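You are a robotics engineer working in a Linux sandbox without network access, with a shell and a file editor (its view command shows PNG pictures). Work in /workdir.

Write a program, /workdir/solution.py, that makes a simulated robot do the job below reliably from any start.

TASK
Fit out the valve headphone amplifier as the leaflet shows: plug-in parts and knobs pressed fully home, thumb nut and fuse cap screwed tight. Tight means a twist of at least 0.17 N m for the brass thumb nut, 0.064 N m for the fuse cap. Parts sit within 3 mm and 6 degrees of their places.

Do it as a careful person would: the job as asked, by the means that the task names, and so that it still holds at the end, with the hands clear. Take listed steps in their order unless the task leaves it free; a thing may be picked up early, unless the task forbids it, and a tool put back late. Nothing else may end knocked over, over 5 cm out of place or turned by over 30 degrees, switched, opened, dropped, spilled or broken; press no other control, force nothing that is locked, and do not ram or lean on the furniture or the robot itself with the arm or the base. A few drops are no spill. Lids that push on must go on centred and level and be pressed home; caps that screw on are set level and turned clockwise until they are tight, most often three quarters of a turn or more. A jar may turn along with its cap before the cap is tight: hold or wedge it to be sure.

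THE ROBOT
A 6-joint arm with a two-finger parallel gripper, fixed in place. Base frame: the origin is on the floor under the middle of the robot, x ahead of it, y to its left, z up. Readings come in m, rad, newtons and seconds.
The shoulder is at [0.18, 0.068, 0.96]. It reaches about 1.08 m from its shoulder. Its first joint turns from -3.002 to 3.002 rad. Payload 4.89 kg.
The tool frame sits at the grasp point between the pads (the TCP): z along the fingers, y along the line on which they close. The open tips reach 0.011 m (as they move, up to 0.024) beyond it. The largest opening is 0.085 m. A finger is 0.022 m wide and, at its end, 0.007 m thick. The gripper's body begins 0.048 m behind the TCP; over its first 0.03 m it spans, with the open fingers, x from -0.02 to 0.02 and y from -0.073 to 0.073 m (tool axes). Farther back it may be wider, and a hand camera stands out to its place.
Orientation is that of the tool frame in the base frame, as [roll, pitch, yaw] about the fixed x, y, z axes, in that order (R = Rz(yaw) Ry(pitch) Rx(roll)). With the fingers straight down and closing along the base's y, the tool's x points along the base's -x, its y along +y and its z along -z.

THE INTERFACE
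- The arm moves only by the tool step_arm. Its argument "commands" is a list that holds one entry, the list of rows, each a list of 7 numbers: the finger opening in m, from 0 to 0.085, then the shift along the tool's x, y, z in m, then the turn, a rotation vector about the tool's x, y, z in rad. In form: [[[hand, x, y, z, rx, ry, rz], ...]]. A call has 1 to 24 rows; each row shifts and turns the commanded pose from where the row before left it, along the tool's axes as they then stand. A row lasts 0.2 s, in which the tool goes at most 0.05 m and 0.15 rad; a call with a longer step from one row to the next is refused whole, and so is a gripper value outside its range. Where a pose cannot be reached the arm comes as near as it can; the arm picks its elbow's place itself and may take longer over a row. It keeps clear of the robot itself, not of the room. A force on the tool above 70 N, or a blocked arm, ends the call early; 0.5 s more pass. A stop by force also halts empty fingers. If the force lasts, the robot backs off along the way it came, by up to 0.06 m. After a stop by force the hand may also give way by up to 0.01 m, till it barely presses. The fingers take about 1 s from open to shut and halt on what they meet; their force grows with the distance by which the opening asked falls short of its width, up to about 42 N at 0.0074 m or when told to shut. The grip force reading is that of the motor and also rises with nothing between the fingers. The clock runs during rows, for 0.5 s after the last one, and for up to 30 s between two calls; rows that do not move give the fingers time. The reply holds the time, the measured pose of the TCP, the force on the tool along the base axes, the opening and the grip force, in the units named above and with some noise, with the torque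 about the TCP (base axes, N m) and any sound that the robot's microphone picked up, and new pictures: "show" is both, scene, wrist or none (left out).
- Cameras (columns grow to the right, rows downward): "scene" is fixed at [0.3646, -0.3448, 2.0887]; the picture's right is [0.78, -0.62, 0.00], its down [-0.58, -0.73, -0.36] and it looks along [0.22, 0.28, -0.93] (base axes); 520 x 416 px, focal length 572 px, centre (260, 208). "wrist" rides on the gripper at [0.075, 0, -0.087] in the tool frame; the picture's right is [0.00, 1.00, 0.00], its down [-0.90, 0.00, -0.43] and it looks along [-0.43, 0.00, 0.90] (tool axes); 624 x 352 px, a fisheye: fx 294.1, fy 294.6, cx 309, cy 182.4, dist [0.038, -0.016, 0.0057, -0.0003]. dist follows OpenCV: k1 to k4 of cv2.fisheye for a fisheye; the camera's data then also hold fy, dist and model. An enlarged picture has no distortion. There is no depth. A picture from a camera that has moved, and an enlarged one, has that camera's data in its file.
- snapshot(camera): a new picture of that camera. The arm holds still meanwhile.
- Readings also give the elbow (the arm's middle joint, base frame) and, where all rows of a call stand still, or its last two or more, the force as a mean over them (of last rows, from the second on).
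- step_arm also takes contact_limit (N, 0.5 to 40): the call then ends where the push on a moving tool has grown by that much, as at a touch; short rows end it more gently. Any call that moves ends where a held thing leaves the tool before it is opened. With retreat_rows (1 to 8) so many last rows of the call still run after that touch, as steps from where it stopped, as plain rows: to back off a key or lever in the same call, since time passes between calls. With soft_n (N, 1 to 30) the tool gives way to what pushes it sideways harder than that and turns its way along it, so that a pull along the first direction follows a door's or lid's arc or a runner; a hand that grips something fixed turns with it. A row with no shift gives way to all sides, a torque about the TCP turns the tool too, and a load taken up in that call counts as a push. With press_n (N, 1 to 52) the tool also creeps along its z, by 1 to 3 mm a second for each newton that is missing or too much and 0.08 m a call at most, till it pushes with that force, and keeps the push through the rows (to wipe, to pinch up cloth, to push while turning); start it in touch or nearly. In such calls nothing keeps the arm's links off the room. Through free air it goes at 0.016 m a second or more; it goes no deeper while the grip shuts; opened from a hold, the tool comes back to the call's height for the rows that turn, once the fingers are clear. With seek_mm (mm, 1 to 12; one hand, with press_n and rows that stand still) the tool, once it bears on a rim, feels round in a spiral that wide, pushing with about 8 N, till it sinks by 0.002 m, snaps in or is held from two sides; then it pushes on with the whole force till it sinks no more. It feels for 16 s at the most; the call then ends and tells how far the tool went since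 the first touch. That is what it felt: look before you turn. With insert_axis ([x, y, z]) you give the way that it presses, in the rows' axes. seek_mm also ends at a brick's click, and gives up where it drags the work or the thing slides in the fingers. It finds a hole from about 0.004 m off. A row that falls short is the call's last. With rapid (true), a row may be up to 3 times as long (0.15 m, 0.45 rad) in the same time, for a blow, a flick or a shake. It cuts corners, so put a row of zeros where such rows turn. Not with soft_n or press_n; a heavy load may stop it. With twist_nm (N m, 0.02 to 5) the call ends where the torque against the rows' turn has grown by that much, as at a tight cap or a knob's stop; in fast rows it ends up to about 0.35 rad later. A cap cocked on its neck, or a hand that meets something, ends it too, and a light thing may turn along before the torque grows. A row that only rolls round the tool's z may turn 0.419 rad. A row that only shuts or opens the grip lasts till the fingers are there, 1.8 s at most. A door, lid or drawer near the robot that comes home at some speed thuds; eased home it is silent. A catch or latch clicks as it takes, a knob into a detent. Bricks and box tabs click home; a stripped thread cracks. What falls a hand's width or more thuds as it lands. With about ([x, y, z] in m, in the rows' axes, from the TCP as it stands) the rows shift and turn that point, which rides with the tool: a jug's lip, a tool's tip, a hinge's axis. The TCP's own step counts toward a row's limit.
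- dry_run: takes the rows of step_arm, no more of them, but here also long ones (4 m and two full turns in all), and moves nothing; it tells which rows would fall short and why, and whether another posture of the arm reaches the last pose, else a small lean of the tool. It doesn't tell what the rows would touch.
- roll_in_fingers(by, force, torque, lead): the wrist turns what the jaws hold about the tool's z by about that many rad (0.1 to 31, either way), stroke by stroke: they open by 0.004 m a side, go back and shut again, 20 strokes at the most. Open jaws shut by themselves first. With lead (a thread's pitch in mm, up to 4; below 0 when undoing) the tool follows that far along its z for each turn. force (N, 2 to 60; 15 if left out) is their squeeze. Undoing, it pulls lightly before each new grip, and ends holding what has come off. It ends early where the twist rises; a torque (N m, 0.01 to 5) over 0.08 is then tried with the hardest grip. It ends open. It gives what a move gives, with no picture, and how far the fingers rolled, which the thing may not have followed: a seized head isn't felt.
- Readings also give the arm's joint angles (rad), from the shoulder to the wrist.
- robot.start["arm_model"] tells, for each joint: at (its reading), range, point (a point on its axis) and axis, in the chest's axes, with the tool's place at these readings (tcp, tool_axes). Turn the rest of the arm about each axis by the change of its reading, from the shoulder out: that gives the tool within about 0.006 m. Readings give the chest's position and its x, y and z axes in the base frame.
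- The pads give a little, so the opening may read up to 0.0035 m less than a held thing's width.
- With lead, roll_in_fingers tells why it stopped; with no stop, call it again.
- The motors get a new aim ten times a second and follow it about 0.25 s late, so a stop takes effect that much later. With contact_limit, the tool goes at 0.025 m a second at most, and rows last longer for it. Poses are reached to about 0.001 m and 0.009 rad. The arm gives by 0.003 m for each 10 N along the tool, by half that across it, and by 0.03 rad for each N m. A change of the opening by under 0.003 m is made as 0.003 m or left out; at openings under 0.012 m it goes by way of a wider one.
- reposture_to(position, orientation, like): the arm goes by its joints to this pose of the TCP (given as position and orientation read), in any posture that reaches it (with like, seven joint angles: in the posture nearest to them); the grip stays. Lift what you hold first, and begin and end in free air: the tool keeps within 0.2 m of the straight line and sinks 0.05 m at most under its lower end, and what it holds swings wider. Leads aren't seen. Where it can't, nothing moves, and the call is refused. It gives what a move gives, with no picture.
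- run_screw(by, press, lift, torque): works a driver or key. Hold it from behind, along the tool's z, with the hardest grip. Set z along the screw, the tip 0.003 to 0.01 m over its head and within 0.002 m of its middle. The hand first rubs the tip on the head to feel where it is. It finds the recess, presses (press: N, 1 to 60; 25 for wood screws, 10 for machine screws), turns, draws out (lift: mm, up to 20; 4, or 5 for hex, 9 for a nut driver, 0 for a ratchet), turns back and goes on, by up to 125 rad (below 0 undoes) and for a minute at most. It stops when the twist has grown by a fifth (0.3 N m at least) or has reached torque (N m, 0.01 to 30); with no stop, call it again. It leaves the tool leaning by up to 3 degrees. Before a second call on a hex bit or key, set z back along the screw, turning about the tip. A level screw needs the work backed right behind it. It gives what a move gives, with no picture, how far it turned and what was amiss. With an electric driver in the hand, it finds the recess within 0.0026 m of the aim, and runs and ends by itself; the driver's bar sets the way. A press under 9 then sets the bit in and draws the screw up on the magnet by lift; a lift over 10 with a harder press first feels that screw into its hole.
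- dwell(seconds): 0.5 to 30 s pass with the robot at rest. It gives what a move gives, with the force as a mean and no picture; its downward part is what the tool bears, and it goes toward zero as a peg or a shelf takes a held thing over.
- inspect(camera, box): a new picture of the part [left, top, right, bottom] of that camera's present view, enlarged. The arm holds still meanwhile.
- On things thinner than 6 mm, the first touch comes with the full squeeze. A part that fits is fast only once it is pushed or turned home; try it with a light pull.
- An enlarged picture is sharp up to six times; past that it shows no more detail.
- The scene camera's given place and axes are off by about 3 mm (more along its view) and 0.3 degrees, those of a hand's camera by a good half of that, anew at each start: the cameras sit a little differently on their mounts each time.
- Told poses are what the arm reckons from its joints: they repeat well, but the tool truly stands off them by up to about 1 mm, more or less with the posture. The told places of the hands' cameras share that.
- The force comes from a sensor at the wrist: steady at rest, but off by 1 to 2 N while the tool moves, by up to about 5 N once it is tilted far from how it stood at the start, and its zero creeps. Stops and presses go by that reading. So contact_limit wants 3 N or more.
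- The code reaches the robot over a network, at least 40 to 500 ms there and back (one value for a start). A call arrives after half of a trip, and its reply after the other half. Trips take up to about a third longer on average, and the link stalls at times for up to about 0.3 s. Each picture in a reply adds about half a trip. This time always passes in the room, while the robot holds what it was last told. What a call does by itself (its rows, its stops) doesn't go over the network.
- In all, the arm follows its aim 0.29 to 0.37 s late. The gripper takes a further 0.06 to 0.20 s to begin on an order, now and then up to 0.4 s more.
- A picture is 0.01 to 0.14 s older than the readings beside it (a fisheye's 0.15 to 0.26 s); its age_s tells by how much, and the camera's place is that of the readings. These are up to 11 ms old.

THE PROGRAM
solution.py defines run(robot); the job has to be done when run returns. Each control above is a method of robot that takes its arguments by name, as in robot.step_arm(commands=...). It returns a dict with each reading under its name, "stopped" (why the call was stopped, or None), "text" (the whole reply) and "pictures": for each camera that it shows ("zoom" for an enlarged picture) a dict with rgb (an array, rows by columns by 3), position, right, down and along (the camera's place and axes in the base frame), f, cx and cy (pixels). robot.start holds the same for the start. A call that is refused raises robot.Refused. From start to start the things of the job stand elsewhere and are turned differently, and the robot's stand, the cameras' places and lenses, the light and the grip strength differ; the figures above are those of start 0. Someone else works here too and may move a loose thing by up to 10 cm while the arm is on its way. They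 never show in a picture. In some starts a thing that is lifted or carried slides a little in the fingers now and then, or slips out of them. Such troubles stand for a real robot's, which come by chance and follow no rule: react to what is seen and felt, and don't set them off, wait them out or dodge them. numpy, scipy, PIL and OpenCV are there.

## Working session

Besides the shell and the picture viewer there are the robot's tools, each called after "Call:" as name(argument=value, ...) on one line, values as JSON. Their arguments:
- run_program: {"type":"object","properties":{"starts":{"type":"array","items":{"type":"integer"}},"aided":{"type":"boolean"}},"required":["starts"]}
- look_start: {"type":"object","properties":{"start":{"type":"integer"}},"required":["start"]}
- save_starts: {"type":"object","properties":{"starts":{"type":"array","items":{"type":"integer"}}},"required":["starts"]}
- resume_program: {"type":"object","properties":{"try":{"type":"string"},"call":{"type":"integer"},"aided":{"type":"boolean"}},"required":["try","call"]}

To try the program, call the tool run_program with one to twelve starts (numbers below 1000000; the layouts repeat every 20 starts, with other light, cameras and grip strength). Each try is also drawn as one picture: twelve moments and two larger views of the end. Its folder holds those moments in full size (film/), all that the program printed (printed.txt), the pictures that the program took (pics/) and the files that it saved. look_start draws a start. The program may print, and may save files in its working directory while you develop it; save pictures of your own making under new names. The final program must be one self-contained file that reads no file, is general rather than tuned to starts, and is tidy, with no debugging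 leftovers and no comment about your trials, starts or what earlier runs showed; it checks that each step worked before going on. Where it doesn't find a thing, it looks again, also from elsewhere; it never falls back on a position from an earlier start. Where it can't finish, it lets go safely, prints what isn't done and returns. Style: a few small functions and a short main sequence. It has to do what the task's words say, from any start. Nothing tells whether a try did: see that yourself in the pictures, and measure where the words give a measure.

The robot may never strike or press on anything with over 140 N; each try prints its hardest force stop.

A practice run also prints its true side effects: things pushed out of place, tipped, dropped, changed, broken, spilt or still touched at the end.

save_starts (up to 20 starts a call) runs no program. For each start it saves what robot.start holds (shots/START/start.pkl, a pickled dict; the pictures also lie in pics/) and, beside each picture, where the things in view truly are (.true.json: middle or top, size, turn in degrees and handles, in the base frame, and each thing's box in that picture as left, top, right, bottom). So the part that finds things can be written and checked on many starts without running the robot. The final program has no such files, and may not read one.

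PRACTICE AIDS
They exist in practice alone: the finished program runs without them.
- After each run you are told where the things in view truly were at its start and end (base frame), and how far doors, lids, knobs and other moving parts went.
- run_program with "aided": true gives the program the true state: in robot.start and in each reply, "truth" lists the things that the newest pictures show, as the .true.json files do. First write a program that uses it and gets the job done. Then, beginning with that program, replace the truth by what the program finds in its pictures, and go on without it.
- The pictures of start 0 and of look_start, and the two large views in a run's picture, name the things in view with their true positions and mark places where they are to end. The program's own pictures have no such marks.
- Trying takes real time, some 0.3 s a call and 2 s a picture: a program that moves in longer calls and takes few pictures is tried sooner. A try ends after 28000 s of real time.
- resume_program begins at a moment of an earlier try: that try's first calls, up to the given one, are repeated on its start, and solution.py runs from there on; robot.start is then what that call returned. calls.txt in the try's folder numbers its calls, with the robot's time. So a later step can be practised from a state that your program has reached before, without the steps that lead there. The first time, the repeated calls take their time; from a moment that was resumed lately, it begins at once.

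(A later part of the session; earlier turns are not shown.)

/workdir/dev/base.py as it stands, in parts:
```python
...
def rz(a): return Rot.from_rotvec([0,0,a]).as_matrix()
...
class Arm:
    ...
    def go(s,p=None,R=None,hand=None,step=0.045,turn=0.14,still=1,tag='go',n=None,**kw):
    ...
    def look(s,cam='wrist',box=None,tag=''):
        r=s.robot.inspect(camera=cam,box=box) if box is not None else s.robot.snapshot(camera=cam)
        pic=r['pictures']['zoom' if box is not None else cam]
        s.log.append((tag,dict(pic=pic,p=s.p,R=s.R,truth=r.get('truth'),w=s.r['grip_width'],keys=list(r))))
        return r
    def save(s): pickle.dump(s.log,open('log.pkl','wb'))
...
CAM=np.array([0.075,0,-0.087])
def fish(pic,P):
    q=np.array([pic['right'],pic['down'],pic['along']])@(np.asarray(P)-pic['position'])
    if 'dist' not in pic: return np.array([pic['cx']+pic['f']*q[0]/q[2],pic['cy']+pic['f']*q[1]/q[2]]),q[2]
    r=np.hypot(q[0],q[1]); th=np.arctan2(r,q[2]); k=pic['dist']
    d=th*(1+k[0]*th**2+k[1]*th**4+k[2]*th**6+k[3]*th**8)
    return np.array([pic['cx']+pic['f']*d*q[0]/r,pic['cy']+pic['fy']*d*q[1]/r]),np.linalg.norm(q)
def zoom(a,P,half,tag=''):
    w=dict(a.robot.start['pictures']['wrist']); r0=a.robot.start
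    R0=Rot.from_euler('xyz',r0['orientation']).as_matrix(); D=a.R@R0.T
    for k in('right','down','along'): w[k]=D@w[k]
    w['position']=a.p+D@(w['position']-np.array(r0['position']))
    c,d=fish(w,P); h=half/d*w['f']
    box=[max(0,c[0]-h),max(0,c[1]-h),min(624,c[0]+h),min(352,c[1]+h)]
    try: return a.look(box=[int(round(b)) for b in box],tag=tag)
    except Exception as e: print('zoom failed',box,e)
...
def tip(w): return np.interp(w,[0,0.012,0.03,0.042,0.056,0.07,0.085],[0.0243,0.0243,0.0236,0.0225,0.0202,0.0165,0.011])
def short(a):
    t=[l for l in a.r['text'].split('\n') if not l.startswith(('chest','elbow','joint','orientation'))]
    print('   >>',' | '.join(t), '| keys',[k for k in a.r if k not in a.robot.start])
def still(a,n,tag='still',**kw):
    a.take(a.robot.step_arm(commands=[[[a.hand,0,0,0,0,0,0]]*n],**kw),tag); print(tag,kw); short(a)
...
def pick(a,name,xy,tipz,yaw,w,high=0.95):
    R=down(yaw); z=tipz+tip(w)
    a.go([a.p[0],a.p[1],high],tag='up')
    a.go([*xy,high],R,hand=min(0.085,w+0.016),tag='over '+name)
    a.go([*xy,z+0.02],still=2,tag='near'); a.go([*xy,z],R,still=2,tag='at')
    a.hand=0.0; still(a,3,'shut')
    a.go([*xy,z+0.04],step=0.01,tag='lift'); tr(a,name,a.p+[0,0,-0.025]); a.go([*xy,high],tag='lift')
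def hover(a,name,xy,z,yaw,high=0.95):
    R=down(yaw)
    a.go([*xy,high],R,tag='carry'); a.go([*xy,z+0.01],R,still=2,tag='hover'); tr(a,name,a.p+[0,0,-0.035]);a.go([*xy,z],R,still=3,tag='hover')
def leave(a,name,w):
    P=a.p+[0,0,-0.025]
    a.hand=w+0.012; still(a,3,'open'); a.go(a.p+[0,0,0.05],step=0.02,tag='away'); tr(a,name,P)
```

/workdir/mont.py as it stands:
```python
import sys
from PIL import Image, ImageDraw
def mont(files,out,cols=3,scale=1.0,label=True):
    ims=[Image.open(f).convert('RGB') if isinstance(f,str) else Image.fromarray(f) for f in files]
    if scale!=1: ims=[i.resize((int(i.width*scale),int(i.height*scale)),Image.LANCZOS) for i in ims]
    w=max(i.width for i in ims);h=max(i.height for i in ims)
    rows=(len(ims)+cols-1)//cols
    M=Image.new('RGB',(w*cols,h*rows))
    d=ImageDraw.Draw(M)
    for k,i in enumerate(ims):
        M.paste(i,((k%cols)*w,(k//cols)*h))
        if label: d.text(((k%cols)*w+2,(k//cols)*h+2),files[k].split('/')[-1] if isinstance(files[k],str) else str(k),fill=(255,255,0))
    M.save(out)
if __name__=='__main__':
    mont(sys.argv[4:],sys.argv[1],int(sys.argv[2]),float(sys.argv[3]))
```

View /tmp/a.png

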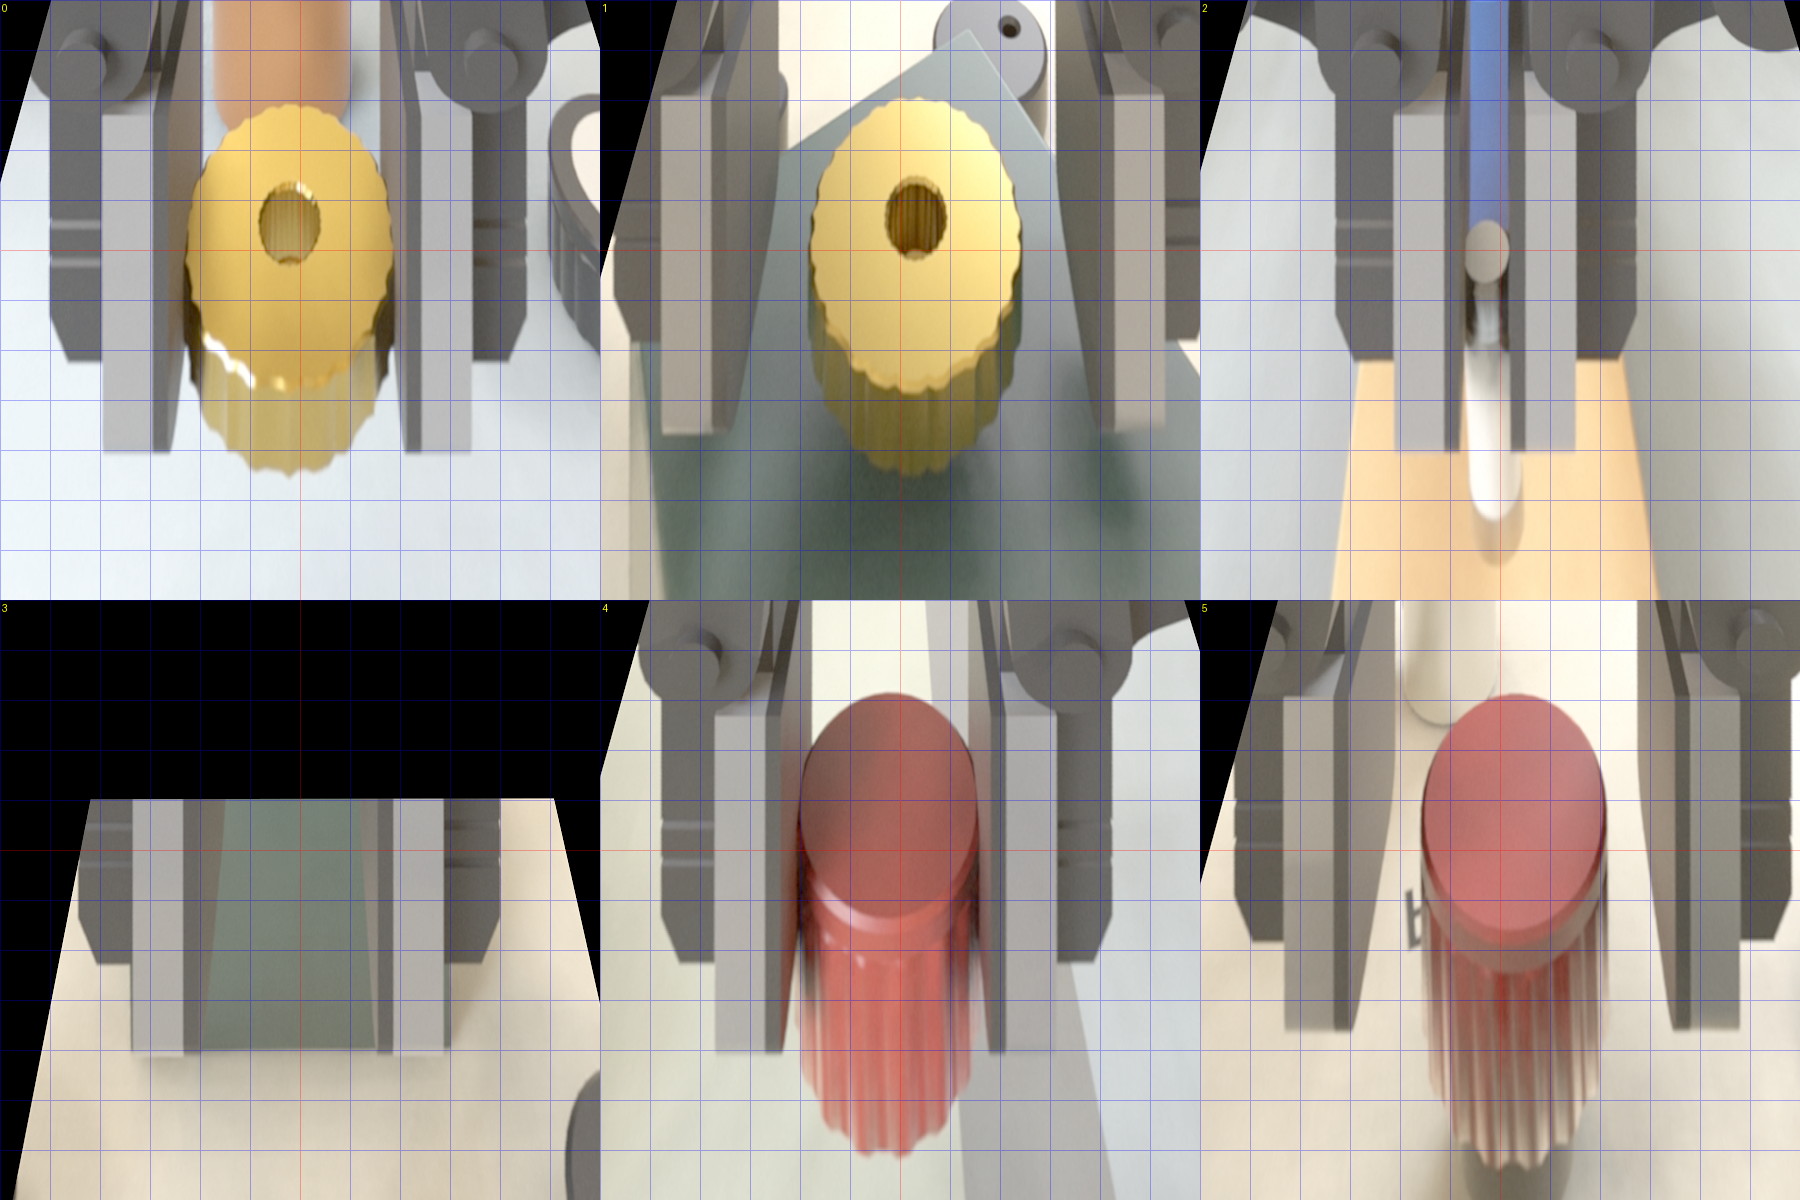

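```bash
cd /workdir; python3 - <<'EOF'
s=open('dev/base.py').read()
i=s.index("    w=dict(a.robot.start['pictures']['wrist'])"); j=s.index("    c,d=fish(w,P)")
s=s[:i]+"""    t=0.4449; A=np.array([[0,1,0],[-np.cos(t),0,-np.sin(t)],[-np.sin(t),0,np.cos(t)]])@a.R.T
    w=dict(right=A[0],down=A[1],along=A[2],position=a.p+a.R@CAM,f=294.1,fy=294.6,cx=309,cy=182.4,dist=[0.038,-0.016,0.0057,-0.0003])
"""+s[j:]
s=s.replace("'| keys',[k for k in a.r if k not in a.robot.start]","")
open('dev/base.py','w').write(s)
EOF
cat > dev/e5.py <<'EOF'
def run(robot):
    a=Arm(robot); off=np.array([0.0,-0.0002])
    Rc=rz(np.radians(-88.02))[:2,:2]; o=np.array([0.7660,-0.0081]); C=lambda u,v:o+Rc@[u/1000,v/1000]; y0=np.radians(1.98)
    try:
        for name,xys,top,deep,w,uv,entry,F in [
          ('capacitor',[(0.702,0.24),(0.702,-0.19)],0.820,0.022,0.025,(52,-2),0.806+0.058,(15,30)),
          ('small valve',[(0.76,0.24),(0.76,-0.19)],0.830,0.026,0.021,(108,-8),0.806+0.067,(15,30)),
          ('valve screen',[(0.782,0.333),(0.619,-0.129)],0.816,0.022,0.031,(108,-8),0.862+0.076,(15,30)),
          ('large valve',[(0.82,0.24),(0.82,-0.19)],0.869,0.034,0.031,(100,55),0.806+0.108,(15,30)),
          ('control knob',[(0.631,0.181),(0.584,-0.069)],0.758,0.014,0.026,(62,-62),0.807+0.018,(15,30)),
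          ('jack adapter',[(0.645,-0.19)],0.796,0.016,0.012,(0,-64),0.822+0.052,(15,30))]:
          for k,xy in enumerate(xys):
            print('=====',name,k)
            pick(a,name,off+xy,top-deep,0,w,high=1.0)
            hover(a,name,C(uv[0]*(2*k-1),uv[1]),entry+0.003-deep+tip(w),y0,high=1.0)
            if name=='valve screen': a.go(a.p-[0,0,0.05],step=0.006,contact_limit=4,tag='down')
            if k==0:
                for f in (8,15,22,30): still(a,5,press_n=f)
            else: still(a,5,press_n=30,seek_mm=2)
            leave(a,name,w)
        a.go(a.p+[-0.1,0,0.1]); a.look()
    finally: a.save()
EOF
cat dev/base.py dev/e5.py > solution.py; tail -3 runs/007_start4/calls.txt
```

```text
79 362.5 s step_arm
80 364.1 s step_arm
81 364.3 s inspect
```

Call:
resume_program(try="runs/007_start4", call=81, aided=true)

```text
start 4: the program ran to its end; ended at 718 s after 198 calls; force stops 0; side effects: none; picture: runs/008_start4/film.png
truly, at the start (base frame, m): amplifier chassis middle [0.766, -0.008, 0.797], turned -88.0 degrees; valve screen middle [0.782, 0.333, 0.778], turned -170.0 degrees; valve screen middle [0.619, -0.129, 0.778], turned -108.0 degrees; transformer cover middle [0.607, 0.07, 0.766], turned -110.0 degrees; large valve middle [0.82, 0.24, 0.815], turned -90.0 degrees; small valve middle [0.76, 0.24, 0.796], turned -90.0 degrees; capacitor middle [0.702, 0.24, 0.791], turned -90.0 degrees; control knob middle [0.584, -0.069, 0.749], turned -128.0 degrees; large valve middle [0.82, -0.19, 0.815], turned -90.0 degrees; small valve middle [0.76, -0.19, 0.796], turned -90.0 degrees; capacitor middle [0.702, -0.19, 0.791], turned -90.0 degrees; control knob middle [0.631, 0.181, 0.749], turned 148.0 degrees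; brass thumb nut middle [0.553, -0.127, 0.747], turned 38.0 degrees; fuse cap middle [0.801, -0.285, 0.752], turned 160.0 degrees; jack adapter middle [0.645, -0.19, 0.77], turned -90.0 degrees; peg tier middle [0.59, 0.455, 0.756], turned -90.0 degrees
truly, at the end (base frame, m): amplifier chassis middle [0.766, -0.008, 0.797], turned -88.0 degrees; valve screen middle [0.755, 0.099, 0.828], turned -168.0 degrees; valve screen middle [0.761, -0.117, 0.828], turned -107.0 degrees; transformer cover middle [0.815, -0.007, 0.816], turned -88.0 degrees; large valve middle [0.818, 0.094, 0.846], turned -88.0 degrees; small valve middle [0.754, 0.099, 0.828], turned -88.0 degrees; capacitor middle [0.762, 0.044, 0.822], turned -88.0 degrees; control knob middle [0.706, -0.072, 0.803], turned -131.0 degrees; large valve middle [0.825, -0.106, 0.846], turned -88.0 degrees; control knob middle [0.707, 0.19, 0.749], turned 142.0 degrees; brass thumb nut middle [0.816, -0.006, 0.85], turned 16.0 degrees; fuse cap middle [0.752, -0.009, 0.816], turned 167.0 degrees; jack adapter middle [0.702, -0.01, 0.818], turned -88.0 degrees; fir tree middle [0.625, -0.305, 0.772], turned -90.0 degrees; fir tree middle [0.695, -0.305, 0.772], turned -90.0 degrees; pillar middle [0.64, -0.375, 0.83], turned -90.0 degrees
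.01] w=0.0119 g=32.4 stop=None
   TRUTH [('amplifier chassis', [0.766, -0.008, 0.797], -88.0, 0, [0.74, 0.854]), ('jack adapter', [0.645, -0.19, 0.81], -90.0, 0, [0.784, 0.836])]
lift: t=698.3 p=[ 0.6456 -0.1903  0.9999] err=[ 0.6 -0.1 -0.1] aerr=[0. 0. 0.] F=[-0.2, 0.6, -0.5] M=[-0.06, -0.02, -0.03] w=0.0119 g=32.8 stop=None
carry: t=700.3 p=[ 0.7028 -0.0108  0.9995] err=[ 0.7618 -0.4888 -0.5   ] aerr=[ 0.0055  0.0042 -0.005 ] F=[-0.6, 0.0, -0.5] M=[0.0, -0.07, -0.01] w=0.0119 g=32.8 stop=None
hover: t=702.1 p=[ 0.7016 -0.0109  0.8954] err=[-0.4382 -0.5888  0.1   ] aerr=[-0.0016 -0.0001  0.002 ] F=[-0.5, 0.2, -0.3] M=[-0.02, -0.07, -0.02] w=0.0119 g=32.6 stop=None
   TRUTH [('amplifier chassis', [0.766, -0.008, 0.797], -88.0, 0, [0.74, 0.854]), ('jack adapter', [0.701, -0.011, 0.861], -88.0, 0, [0.835, 0.887])]
hover: t=704.0 p=[ 0.7027 -0.0102  0.8854] err=[0.6618 0.1112 0.1   ] aerr=[-0.0016 -0.0001  0.002 ] F=[-0.3, -0.3, -0.2] M=[0.04, -0.04, 0.01] w=0.0119 g=32.7 stop=None
still {'press_n': 8}
   >> t: 705.9 | position: [0.7028, -0.0101, 0.8715] | wrist_force: [-0.8, 1.1, 3.4] | mean force: [-0.32, 0.37, 0.72] | moment: [-0.05, 0.04, 0.0] | grip_width: 0.0119 | grip_force: 32.5
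still {'press_n': 15}
   >> t: 707.7 | position: [0.7028, -0.0101, 0.8648] | wrist_force: [-4.0, 1.0, 11.1] | mean force: [-2.46, 0.82, 7.29] | moment: [0.03, 0.02, 0.0] | grip_width: 0.0119 | grip_force: 32.5
still {'press_n': 22}
   >> t: 709.5 | position: [0.7029, -0.0102, 0.861] | wrist_force: [-4.9, 1.6, 19.2] | mean force: [-5.28, 1.31, 17.48] | moment: [0.01, 0.09, 0.0] | grip_width: 0.0119 | grip_force: 32.8
still {'press_n': 30}
   >> t: 711.3 | position: [0.7034, -0.0103, 0.8466] | wrist_force: [-2.0, 0.8, 21.9] | mean force: [-1.94, 0.79, 17.15] | moment: [0.02, 0.02, -0.01] | grip_width: 0.0119 | grip_force: 32.3 | heard: snap
open {}
   >> t: 713.9 | position: [0.7033, -0.0103, 0.8466] | wrist_force: [-0.5, 0.3, 0.1] | mean force: [-0.28, 0.14, 0.19] | moment: [-0.03, -0.05, 0.01] | grip_width: 0.0238 | grip_force: 0.1
away: t=715.5 p=[ 0.7025 -0.01    0.887 ] err=[-0.8  0.3 -9.6] aerr=[0.0019 0.0071 0.    ] F=[-0.4, 0.1, -1.0] M=[-0.01, -0.04, -0.03] w=0.0238 g=0.1 stop=None
   TRUTH [('amplifier chassis', [0.766, -0.008, 0.797], -88.0, 0, [0.74, 0.854]), ('jack adapter', [0.702, -0.01, 0.818], -88.0, 1, [0.792, 0.844])]
go: t=717.6 p=[ 0.6025 -0.01    0.9868] err=[ 0.   0.  -0.2] aerr=[0. 0. 0.] F=[-0.2, 0.3, -0.7] M=[0.0, -0.02, -0.04] w=0.0238 g=0.1 stop=None
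```

```bash
cd /workdir; d=$(ls -d runs/* | tail -1); echo $d; grep -v -E '^(up|over|near|lift|carry|away|at:|shut|open)' $d/printed.txt | sed "s/('amplifier chassis', \[0.766, -0.008, 0.797\], -88.0, 0, \[0.74, 0.854\]), //; s/; the commanded pose is now the measured one//; s/wrist_force[^|]*| //; s/moment[^|]*| //" | cut -c1-330; python3 mont.py /tmp/a.png 7 0.45 $d/pics/*zoom.png
```

```text
runs/008_start4
===== capacitor 0
   >> t: 373.8 | position: [0.7016, 0.2396, 0.822] | mean force: [-0.58, -0.35, 0.3] | grip_width: 0.0248 | grip_force: 32.1
   TRUTH [('capacitor', [0.703, 0.239, 0.83], -90.0, 0, [0.801, 0.859]), ('capacitor', [0.702, -0.19, 0.791], -90.0, 0, [0.762, 0.82])]
hover: t=381.5 p=[0.763  0.0447 0.8795] err=[0.7954 0.9001 0.7056] aerr=[ 0.0038 -0.0059  0.009 ] F=[-0.7, -0.1, -0.2] M=[0.04, -0.09, 0.01] w=0.0248 g=32.2 stop=None
   TRUTH [('capacitor', [0.763, 0.045, 0.849], -87.0, 0, [0.82, 0.878]), ('capacitor', [0.702, -0.19, 0.791], -90.0, 0, [0.762, 0.82])]
hover: t=383.4 p=[0.7618 0.0439 0.8689] err=[-0.4046  0.1001  0.1056] aerr=[-0.0055 -0.0022  0.    ] F=[-0.4, -0.1, -0.2] M=[0.03, -0.06, -0.02] w=0.0248 g=32.5 stop=None
still {'press_n': 8}
   >> t: 385.2 | position: [0.7617, 0.044, 0.8595] | mean force: [-1.59, 0.3, 2.8] | grip_width: 0.0248 | grip_force: 32.5
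still {'press_n': 15}
   >> t: 387.0 | position: [0.7618, 0.0439, 0.8569] | mean force: [-3.43, -0.09, 10.59] | grip_width: 0.0248 | grip_force: 32.2
still {'press_n': 22}
   >> t: 388.8 | position: [0.7617, 0.044, 0.8529] | mean force: [-5.52, -0.05, 17.67] | grip_width: 0.0248 | grip_force: 32.4 | heard: snap
still {'press_n': 30}
   >> t: 390.6 | position: [0.7618, 0.0439, 0.8528] | mean force: [-8.44, 0.31, 27.97] | grip_width: 0.0248 | grip_force: 33.1
   >> t: 393.2 | position: [0.7619, 0.0439, 0.8529] | mean force: [-0.71, -0.41, 0.22] | grip_width: 0.0376 | grip_force: 0.0
   TRUTH [('capacitor', [0.762, 0.044, 0.822], -88.0, 1, [0.793, 0.851]), ('capacitor', [0.702, -0.19, 0.791], -90.0, 0, [0.762, 0.82])]
===== capacitor 1
   >> t: 404.3 | position: [0.7021, -0.191, 0.8222] | mean force: [-0.28, -0.36, 0.38] | grip_width: 0.0248 | grip_force: 33.4
   TRUTH [('capacitor', [0.762, 0.044, 0.822], -88.0, 1, [0.793, 0.851]), ('capacitor', [0.702, -0.19, 0.83], -90.0, 0, [0.801, 0.859])]
hover: t=411.8 p=[ 0.765  -0.0607  0.8786] err=[-0.7978 -0.5619 -0.1944] aerr=[-0.0037  0.0019  0.007 ] F=[-0.2, -0.2, -0.7] M=[0.05, -0.04, 0.0] w=0.0248 g=32.9 stop=None
   TRUTH [('capacitor', [0.762, 0.044, 0.822], -88.0, 1, [0.793, 0.851]), ('capacitor', [0.765, -0.061, 0.847], -88.0, 0, [0.818, 0.876])]
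hover: t=413.7 p=[ 0.7663 -0.0602  0.8695] err=[ 0.5022 -0.0619  0.7056] aerr=[ 0.0057 -0.0018 -0.002 ] F=[-0.4, -0.2, 0.2] M=[0.02, -0.08, 0.0] w=0.0248 g=32.8 stop=None
still {'press_n': 30, 'seek_mm': 2}
   >> t: 417.9 | position: [0.7661, -0.0607, 0.8531] | mean force: [-1.79, 0.36, 9.84] | grip_width: 0.0248 | grip_force: 33.0 | the tool went since the first touch: [0.0, -0.0004, -0.0079] | heard: snap | stopped in row 5: it sank and bears again, or is held from two sides
   >> t: 420.1 | position: [0.766, -0.0606, 0.8531] | mean force: [-0.4, -0.14, 0.35] | grip_width: 0.0376 | grip_force: 0.1
   TRUTH [('capacitor', [0.762, 0.044, 0.822], -88.0, 0, [0.793, 0.851]), ('capacitor', [0.766, -0.061, 0.822], -88.0, 0, [0.793, 0.851])]
===== small valve 0
   >> t: 431.4 | position: [0.7609, 0.2394, 0.8279] | mean force: [-0.23, 0.0, 0.14] | grip_width: 0.0208 | grip_force: 32.8
   TRUTH [('small valve', [0.759, 0.24, 0.836], -90.0, 0, [0.803, 0.87]), ('small valve', [0.76, -0.19, 0.796], -90.0, 0, [0.763, 0.83])]
hover: t=439.0 p=[0.7536 0.1002 0.8841] err=[-0.6733  0.6409  0.15  ] aerr=[-0.0015 -0.0021  0.    ] F=[-0.3, 0.4, 0.2] M=[-0.04, -0.03, 0.0] w=0.0208 g=32.3 stop=None
   TRUTH [('small valve', [0.753, 0.1, 0.852], -88.0, 0, [0.819, 0.886]), ('small valve', [0.76, -0.19, 0.796], -90.0, 0, [0.763, 0.83])]
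hover: t=440.9 p=[0.755  0.0995 0.8737] err=[ 0.7267 -0.0591 -0.25  ] aerr=[0.0084 0.0053 0.001 ] F=[0.0, 0.5, -0.1] M=[-0.05, 0.01, -0.02] w=0.0208 g=32.5 stop=None
still {'press_n': 8}
   >> t: 442.7 | position: [0.755, 0.0992, 0.8665] | mean force: [-0.46, -0.22, 3.57] | grip_width: 0.0208 | grip_force: 32.6
still {'press_n': 15}
   >> t: 444.5 | position: [0.7548, 0.0992, 0.8631] | mean force: [-1.1, -0.15, 10.79] | grip_width: 0.0208 | grip_force: 32.4
still {'press_n': 22}
   >> t: 446.3 | position: [0.7548, 0.0993, 0.8589] | mean force: [-2.5, 0.12, 17.22] | grip_width: 0.0208 | grip_force: 32.7 | heard: snap
still {'press_n': 30}
   >> t: 448.1 | position: [0.755, 0.0994, 0.8586] | mean force: [-4.73, 0.05, 28.05] | grip_width: 0.0208 | grip_force: 32.6
   >> t: 450.7 | position: [0.755, 0.0994, 0.8586] | mean force: [-0.41, 0.15, -0.14] | grip_width: 0.0337 | grip_force: 0.1
   TRUTH [('small valve', [0.754, 0.099, 0.828], -88.0, 0, [0.794, 0.861]), ('small valve', [0.76, -0.19, 0.796], -90.0, 0, [0.763, 0.83])]
===== small valve 1
   >> t: 462.0 | position: [0.7594, -0.1904, 0.8279] | mean force: [-0.58, 0.11, 0.15] | grip_width: 0.0208 | grip_force: 32.4
   TRUTH [('small valve', [0.754, 0.099, 0.828], -88.0, 0, [0.794, 0.861]), ('small valve', [0.761, -0.191, 0.836], -90.0, 0, [0.803, 0.87])]
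hover: t=469.1 p=[ 0.7616 -0.1163  0.884 ] err=[-0.1362  0.0119  0.05  ] aerr=[ 0.0006  0.     -0.002 ] F=[-0.4, -0.2, -0.3] M=[0.03, -0.08, -0.02] w=0.0208 g=32.5 stop=None
   TRUTH [('small valve', [0.754, 0.099, 0.828], -88.0, 0, [0.794, 0.861]), ('small valve', [0.762, -0.116, 0.853], -88.0, 0, [0.819, 0.886])]
hover: t=471.1 p=[ 0.7615 -0.1162  0.8736] err=[-0.2362  0.1119 -0.35  ] aerr=[ 0.0006  0.     -0.002 ] F=[-0.5, 0.0, -0.3] M=[0.04, -0.06, -0.01] w=0.0208 g=32.8 stop=None
still {'press_n': 30, 'seek_mm': 2}
   >> t: 488.9 | position: [0.7616, -0.1162, 0.863] | mean force: [-0.79, 0.39, 6.86] | grip_width: 0.0208 | grip_force: 32.1 | the tool went since the first touch: [0.0001, 0.0001, -0.004]
   >> t: 490.9 | position: [0.7616, -0.1162, 0.863] | mean force: [-0.53, 0.02, -0.65] | grip_width: 0.0337 | grip_force: 0.1
   TRUTH [('small valve', [0.754, 0.099, 0.828], -88.0, 0, [0.794, 0.861]), ('small valve', [0.762, -0.116, 0.832], -88.0, 0, [0.799, 0.866])]
===== valve screen 0
   >> t: 502.6 | position: [0.7812, 0.3327, 0.8176] | mean force: [-0.1, 0.11, -0.25] | grip_width: 0.0314 | grip_force: 33.0
   TRUTH [('valve screen', [0.783, 0.332, 0.818], -170.0, 0, [0.78, 0.856]), ('valve screen', [0.619, -0.129, 0.778], -108.0, 0, [0.74, 0.816])]
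hover: t=510.3 p=[0.7547 0.0998 0.953 ] err=[0.4267 0.2409 0.4917] aerr=[-0.0016 -0.0001  0.    ] F=[-0.6, 0.1, -0.4] M=[-0.01, -0.07, -0.02] w=0.0314 g=32.4 stop=None
   TRUTH [('valve screen', [0.755, 0.099, 0.913], -168.0, 0, [0.875, 0.951]), ('valve screen', [0.619, -0.129, 0.778], -108.0, 0, [0.74, 0.816])]
hover: t=512.2 p=[0.7545 0.0995 0.9424] err=[ 0.2267 -0.0591 -0.1083] aerr=[-0.0016 -0.0001  0.    ] F=[-0.5, 0.2, -1.1] M=[-0.03, -0.08, -0.01] w=0.0314 g=32.5 stop=None
down: t=515.2 p=[0.7539 0.0999 0.892 ] err=[-0.6  0.4 -0.4] aerr=[0. 0. 0.] F=[0.1, 0.0, -0.3] M=[0.01, 0.01, 0.01] w=0.0314 g=32.5 stop=None
still {'press_n': 8}
   >> t: 517.0 | position: [0.7539, 0.0997, 0.8755] | mean force: [-0.19, -0.02, -0.41] | grip_width: 0.0314 | grip_force: 33.2
still {'press_n': 15}
   >> t: 518.8 | position: [0.7545, 0.0994, 0.8676] | mean force: [-2.92, -0.42, 10.55] | grip_width: 0.0314 | grip_force: 32.9
still {'press_n': 22}
   >> t: 520.6 | position: [0.7547, 0.0994, 0.8649] | mean force: [-3.67, -0.1, 17.94] | grip_width: 0.0314 | grip_force: 32.5
still {'press_n': 30}
   >> t: 522.4 | position: [0.7555, 0.0995, 0.8533] | mean force: [-2.17, -0.28, 19.13] | grip_width: 0.0314 | grip_force: 32.8
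   >> t: 524.6 | position: [0.7555, 0.0995, 0.8533] | mean force: [-0.36, 0.07, -0.39] | grip_width: 0.0432 | grip_force: 0.1
   TRUTH [('valve screen', [0.755, 0.099, 0.828], -168.0, 0, [0.79, 0.866]), ('valve screen', [0.619, -0.129, 0.778], -108.0, 0, [0.74, 0.816])]
===== valve screen 1
   >> t: 535.8 | position: [0.619, -0.129, 0.8176] | mean force: [-0.1, -0.21, -0.23] | grip_width: 0.0314 | grip_force: 32.7
   TRUTH [('valve screen', [0.755, 0.099, 0.828], -168.0, 0, [0.79, 0.866]), ('valve screen', [0.619, -0.129, 0.818], -108.0, 0, [0.78, 0.856])]
hover: t=543.1 p=[ 0.7619 -0.1167  0.9529] err=[ 0.1638 -0.3881  0.3917] aerr=[-0.0037  0.0039  0.004 ] F=[0.6, 0.1, -0.8] M=[0.0, 0.11, -0.03] w=0.0314 g=33.0 stop=None
   TRUTH [('valve screen', [0.755, 0.099, 0.828], -168.0, 0, [0.79, 0.866]), ('valve screen', [0.762, -0.117, 0.913], -106.0, 1, [0.875, 0.952])]
hover: t=545.0 p=[ 0.7609 -0.1165  0.9424] err=[-0.8362 -0.1881 -0.1083] aerr=[-0.0037  0.0039 -0.005 ] F=[-0.1, 0.0, -0.9] M=[0.02, -0.01, -0.01] w=0.0314 g=33.2 stop=None
down: t=548.1 p=[ 0.7618 -0.1161  0.8922] err=[ 0.9  0.4 -0.2] aerr=[0. 0. 0.] F=[-0.1, -0.1, -1.1] M=[0.03, -0.01, 0.0] w=0.0314 g=33.0 stop=None
still {'press_n': 30, 'seek_mm': 2}
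   >> t: 567.0 | position: [0.7607, -0.1173, 0.8677] | mean force: [0.55, -0.3, 6.21] | grip_width: 0.0314 | grip_force: 32.9 | the tool went since the first touch: [-0.0007, -0.0011, 0.0]
   >> t: 569.0 | position: [0.7607, -0.1173, 0.8677] | mean force: [0.28, 0.37, -0.65] | grip_width: 0.0432 | grip_force: 0.1
   TRUTH [('valve screen', [0.755, 0.099, 0.828], -168.0, 0, [0.79, 0.866]), ('valve screen', [0.761, -0.117, 0.828], -107.0, 1, [0.79, 0.866])]
===== large valve 0
   >> t: 580.5 | position: [0.8198, 0.2395, 0.8584] | mean force: [0.46, 0.19, -0.07] | grip_width: 0.0307 | grip_force: 33.5
   TRUTH [('large valve', [0.82, 0.241, 0.855], -90.0, 0, [0.801, 0.909]), ('large valve', [0.82, -0.19, 0.815], -90.0, 0, [0.761, 0.869])]
hover: t=587.8 p=[0.8175 0.0937 0.9166] err=[-0.0121 -0.0406  0.0917] aerr=[-0.0046 -0.0002  0.009 ] F=[-0.2, 0.6, -1.3] M=[-0.09, -0.02, -0.01] w=0.0307 g=33.4 stop=None
   TRUTH [('large valve', [0.817, 0.094, 0.873], -87.0, 0, [0.819, 0.927]), ('large valve', [0.82, -0.19, 0.815], -90.0, 0, [0.761, 0.869])]
hover: t=589.7 p=[0.8176 0.0941 0.9068] err=[0.0879 0.3594 0.2917] aerr=[ 0.0037 -0.0019  0.    ] F=[0.1, -0.1, -0.6] M=[0.02, 0.04, -0.02] w=0.0307 g=32.6 stop=None
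still {'press_n': 8}
   >> t: 591.5 | position: [0.8177, 0.0933, 0.898] | mean force: [-0.71, -0.12, 3.07] | grip_width: 0.0307 | grip_force: 33.1
still {'press_n': 15}
   >> t: 593.3 | position: [0.8178, 0.0934, 0.8943] | mean force: [-1.43, 0.07, 9.96] | grip_width: 0.0307 | grip_force: 33.1
still {'press_n': 22}
   >> t: 595.1 | position: [0.8179, 0.0936, 0.8897] | mean force: [-1.47, 0.02, 16.73] | grip_width: 0.0307 | grip_force: 33.2 | heard: snap
still {'press_n': 30}
   >> t: 596.9 | position: [0.8178, 0.0937, 0.8897] | mean force: [-4.45, 0.16, 27.73] | grip_width: 0.0307 | grip_force: 32.5
   >> t: 599.5 | position: [0.8178, 0.0937, 0.8897] | mean force: [0.15, 0.21, -0.2] | grip_width: 0.0436 | grip_force: 0.0
   TRUTH [('large valve', [0.818, 0.094, 0.846], -88.0, 1, [0.792, 0.9]), ('large valve', [0.82, -0.19, 0.815], -90.0, 0, [0.761, 0.869])]
===== large valve 1
   >> t: 610.5 | position: [0.8198, -0.1902, 0.8586] | mean force: [-0.06, 0.23, 0.0] | grip_width: 0.0307 | grip_force: 32.7
   TRUTH [('large valve', [0.818, 0.094, 0.846], -88.0, 1, [0.792, 0.9]), ('large valve', [0.821, -0.191, 0.855], -90.0, 0, [0.801, 0.909])]
hover: t=617.3 p=[ 0.824  -0.1069  0.9166] err=[-0.4222 -0.76    0.0917] aerr=[ 0.0014  0.005  -0.005 ] F=[0.1, 0.1, -0.7] M=[0.0, 0.02, -0.02] w=0.0307 g=32.6 stop=None
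   TRUTH [('large valve', [0.818, 0.094, 0.846], -88.0, 1, [0.792, 0.9]), ('large valve', [0.824, -0.107, 0.873], -88.0, 1, [0.819, 0.927])]
hover: t=619.2 p=[ 0.8243 -0.106   0.9063] err=[-0.1222  0.14   -0.2083] aerr=[-0.0015 -0.003  -0.005 ] F=[0.2, 0.0, -1.1] M=[0.02, 0.02, -0.02] w=0.0307 g=32.6 stop=None
still {'press_n': 30, 'seek_mm': 2}
   >> t: 623.4 | position: [0.825, -0.1064, 0.8894] | mean force: [-0.64, 0.41, 8.1] | grip_width: 0.0307 | grip_force: 32.9 | the tool went since the first touch: [0.0007, -0.0001, -0.009] | heard: snap | stopped in row 5: it sank and bears again, or is held from two sides
   >> t: 625.2 | position: [0.8248, -0.1064, 0.8884] | mean force: [-0.21, 0.43, -0.21] | grip_width: 0.0436 | grip_force: 0.1
   TRUTH [('large valve', [0.818, 0.094, 0.846], -88.0, 1, [0.792, 0.9]), ('large valve', [0.825, -0.106, 0.846], -88.0, 0, [0.792, 0.9])]
===== control knob 0
   >> t: 636.8 | position: [0.6304, 0.1808, 0.7678] | mean force: [-0.24, 0.15, -0.49] | grip_width: 0.0 | grip_force: 24.8
   TRUTH [('control knob', [0.584, -0.069, 0.749], -128.0, 0, [0.74, 0.758]), ('control knob', [0.707, 0.19, 0.749], 142.0, 0, [0.74, 0.758])]
hover: t=644.7 p=[0.7016 0.0519 0.8481] err=[-0.2949  0.1792  0.3444] aerr=[-0.0036 -0.0001  0.009 ] F=[0.0, -0.1, -0.2] M=[0.01, 0.02, -0.01] w=0.0 g=24.9 stop=None
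   TRUTH [('control knob', [0.584, -0.069, 0.749], -128.0, 0, [0.74, 0.758]), ('control knob', [0.707, 0.19, 0.749], 142.0, 0, [0.74, 0.758])]
hover: t=646.6 p=[0.7018 0.0517 0.8379] err=[-0.0949 -0.0208  0.1444] aerr=[-0.0036 -0.0001  0.    ] F=[-0.1, 0.2, -0.5] M=[-0.03, -0.02, 0.0] w=0.0 g=24.9 stop=None
still {'press_n': 8}
   >> t: 648.4 | position: [0.7016, 0.0519, 0.8312] | mean force: [-1.65, 0.3, 5.79] | grip_width: 0.0 | grip_force: 22.8
still {'press_n': 15}
   >> t: 650.2 | position: [0.7016, 0.0519, 0.8312] | mean force: [-3.79, 0.4, 13.68] | grip_width: 0.0 | grip_force: 23.2
still {'press_n': 22}
   >> t: 652.0 | position: [0.7015, 0.0519, 0.8312] | mean force: [-5.68, 0.61, 20.67] | grip_width: 0.0 | grip_force: 22.4
still {'press_n': 30}
   >> t: 653.8 | position: [0.7015, 0.0519, 0.8311] | mean force: [-7.89, 0.81, 29.07] | grip_width: 0.0 | grip_force: 23.3
   >> t: 656.7 | position: [0.7027, 0.0516, 0.8313] | mean force: [-0.47, 0.12, -0.12] | grip_width: 0.038 | grip_force: 0.1
   TRUTH [('control knob', [0.584, -0.069, 0.749], -128.0, 0, [0.74, 0.758]), ('control knob', [0.707, 0.19, 0.749], 142.0, 0, [0.74, 0.758])]
===== control knob 1
   >> t: 667.6 | position: [0.5837, -0.0696, 0.7679] | mean force: [-0.05, 0.38, -0.3] | grip_width: 0.0264 | grip_force: 32.5
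   TRUTH [('control knob', [0.584, -0.069, 0.789], -128.0, 0, [0.78, 0.798]), ('control knob', [0.707, 0.19, 0.749], 142.0, 0, [0.74, 0.758])]
hover: t=675.3 p=[ 0.7059 -0.0717  0.8479] err=[-0.2792  0.5051  0.1444] aerr=[0.0076 0.0003 0.002 ] F=[-0.1, 0.3, -0.5] M=[-0.04, 0.0, 0.0] w=0.0261 g=33.1 stop=None
   TRUTH [('control knob', [0.707, -0.072, 0.829], -130.0, 0, [0.82, 0.838]), ('control knob', [0.707, 0.19, 0.749], 142.0, 0, [0.74, 0.758])]
hover: t=677.2 p=[ 0.7073 -0.0727  0.8385] err=[ 1.1208 -0.4949  0.7444] aerr=[-0.0017  0.0019  0.002 ] F=[0.0, 0.3, -0.5] M=[-0.05, -0.02, -0.02] w=0.0261 g=33.2 stop=None
still {'press_n': 30, 'seek_mm': 2}
   >> t: 682.0 | position: [0.7056, -0.0726, 0.8166] | mean force: [-1.8, 1.43, 9.98] | grip_width: 0.0261 | grip_force: 32.6 | the tool went since the first touch: [-0.0014, 0.0004, -0.0176] | heard: snap | stopped in row 5: it sank and bears again, or is held from two sides
   >> t: 683.8 | position: [0.7056, -0.0726, 0.8166] | mean force: [-0.14, 0.15, -0.21] | grip_width: 0.038 | grip_force: 0.1
   TRUTH [('control knob', [0.706, -0.072, 0.803], -131.0, 0, [0.794, 0.812]), ('control knob', [0.707, 0.19, 0.749], 142.0, 0, [0.74, 0.758])]
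===== jack adapter 0
   >> t: 694.4 | position: [0.645, -0.1903, 0.8044] | mean force: [-0.32, 0.32, -0.24] | grip_width: 0.0119 | grip_force: 33.2
   TRUTH [('jack adapter', [0.645, -0.19, 0.81], -90.0, 0, [0.784, 0.836])]
hover: t=702.1 p=[ 0.7016 -0.0109  0.8954] err=[-0.4382 -0.5888  0.1   ] aerr=[-0.0016 -0.0001  0.002 ] F=[-0.5, 0.2, -0.3] M=[-0.02, -0.07, -0.02] w=0.0119 g=32.6 stop=None
   TRUTH [('jack adapter', [0.701, -0.011, 0.861], -88.0, 0, [0.835, 0.887])]
hover: t=704.0 p=[ 0.7027 -0.0102  0.8854] err=[0.6618 0.1112 0.1   ] aerr=[-0.0016 -0.0001  0.002 ] F=[-0.3, -0.3, -0.2] M=[0.04, -0.04, 0.01] w=0.0119 g=32.7 stop=None
still {'press_n': 8}
   >> t: 705.9 | position: [0.7028, -0.0101, 0.8715] | mean force: [-0.32, 0.37, 0.72] | grip_width: 0.0119 | grip_force: 32.5
still {'press_n': 15}
   >> t: 707.7 | position: [0.7028, -0.0101, 0.8648] | mean force: [-2.46, 0.82, 7.29] | grip_width: 0.0119 | grip_force: 32.5
still {'press_n': 22}
   >> t: 709.5 | position: [0.7029, -0.0102, 0.861] | mean force: [-5.28, 1.31, 17.48] | grip_width: 0.0119 | grip_force: 32.8
still {'press_n': 30}
   >> t: 711.3 | position: [0.7034, -0.0103, 0.8466] | mean force: [-1.94, 0.79, 17.15] | grip_width: 0.0119 | grip_force: 32.3 | heard: snap
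   >> t: 713.9 | position: [0.7033, -0.0103, 0.8466] | mean force: [-0.28, 0.14, 0.19] | grip_width: 0.0238 | grip_force: 0.1
   TRUTH [('jack adapter', [0.702, -0.01, 0.818], -88.0, 1, [0.792, 0.844])]
go: t=717.6 p=[ 0.6025 -0.01    0.9868] err=[ 0.   0.  -0.2] aerr=[0. 0. 0.] F=[-0.2, 0.3, -0.7] M=[0.0, -0.02, -0.04] w=0.0238 g=0.1 stop=None
```

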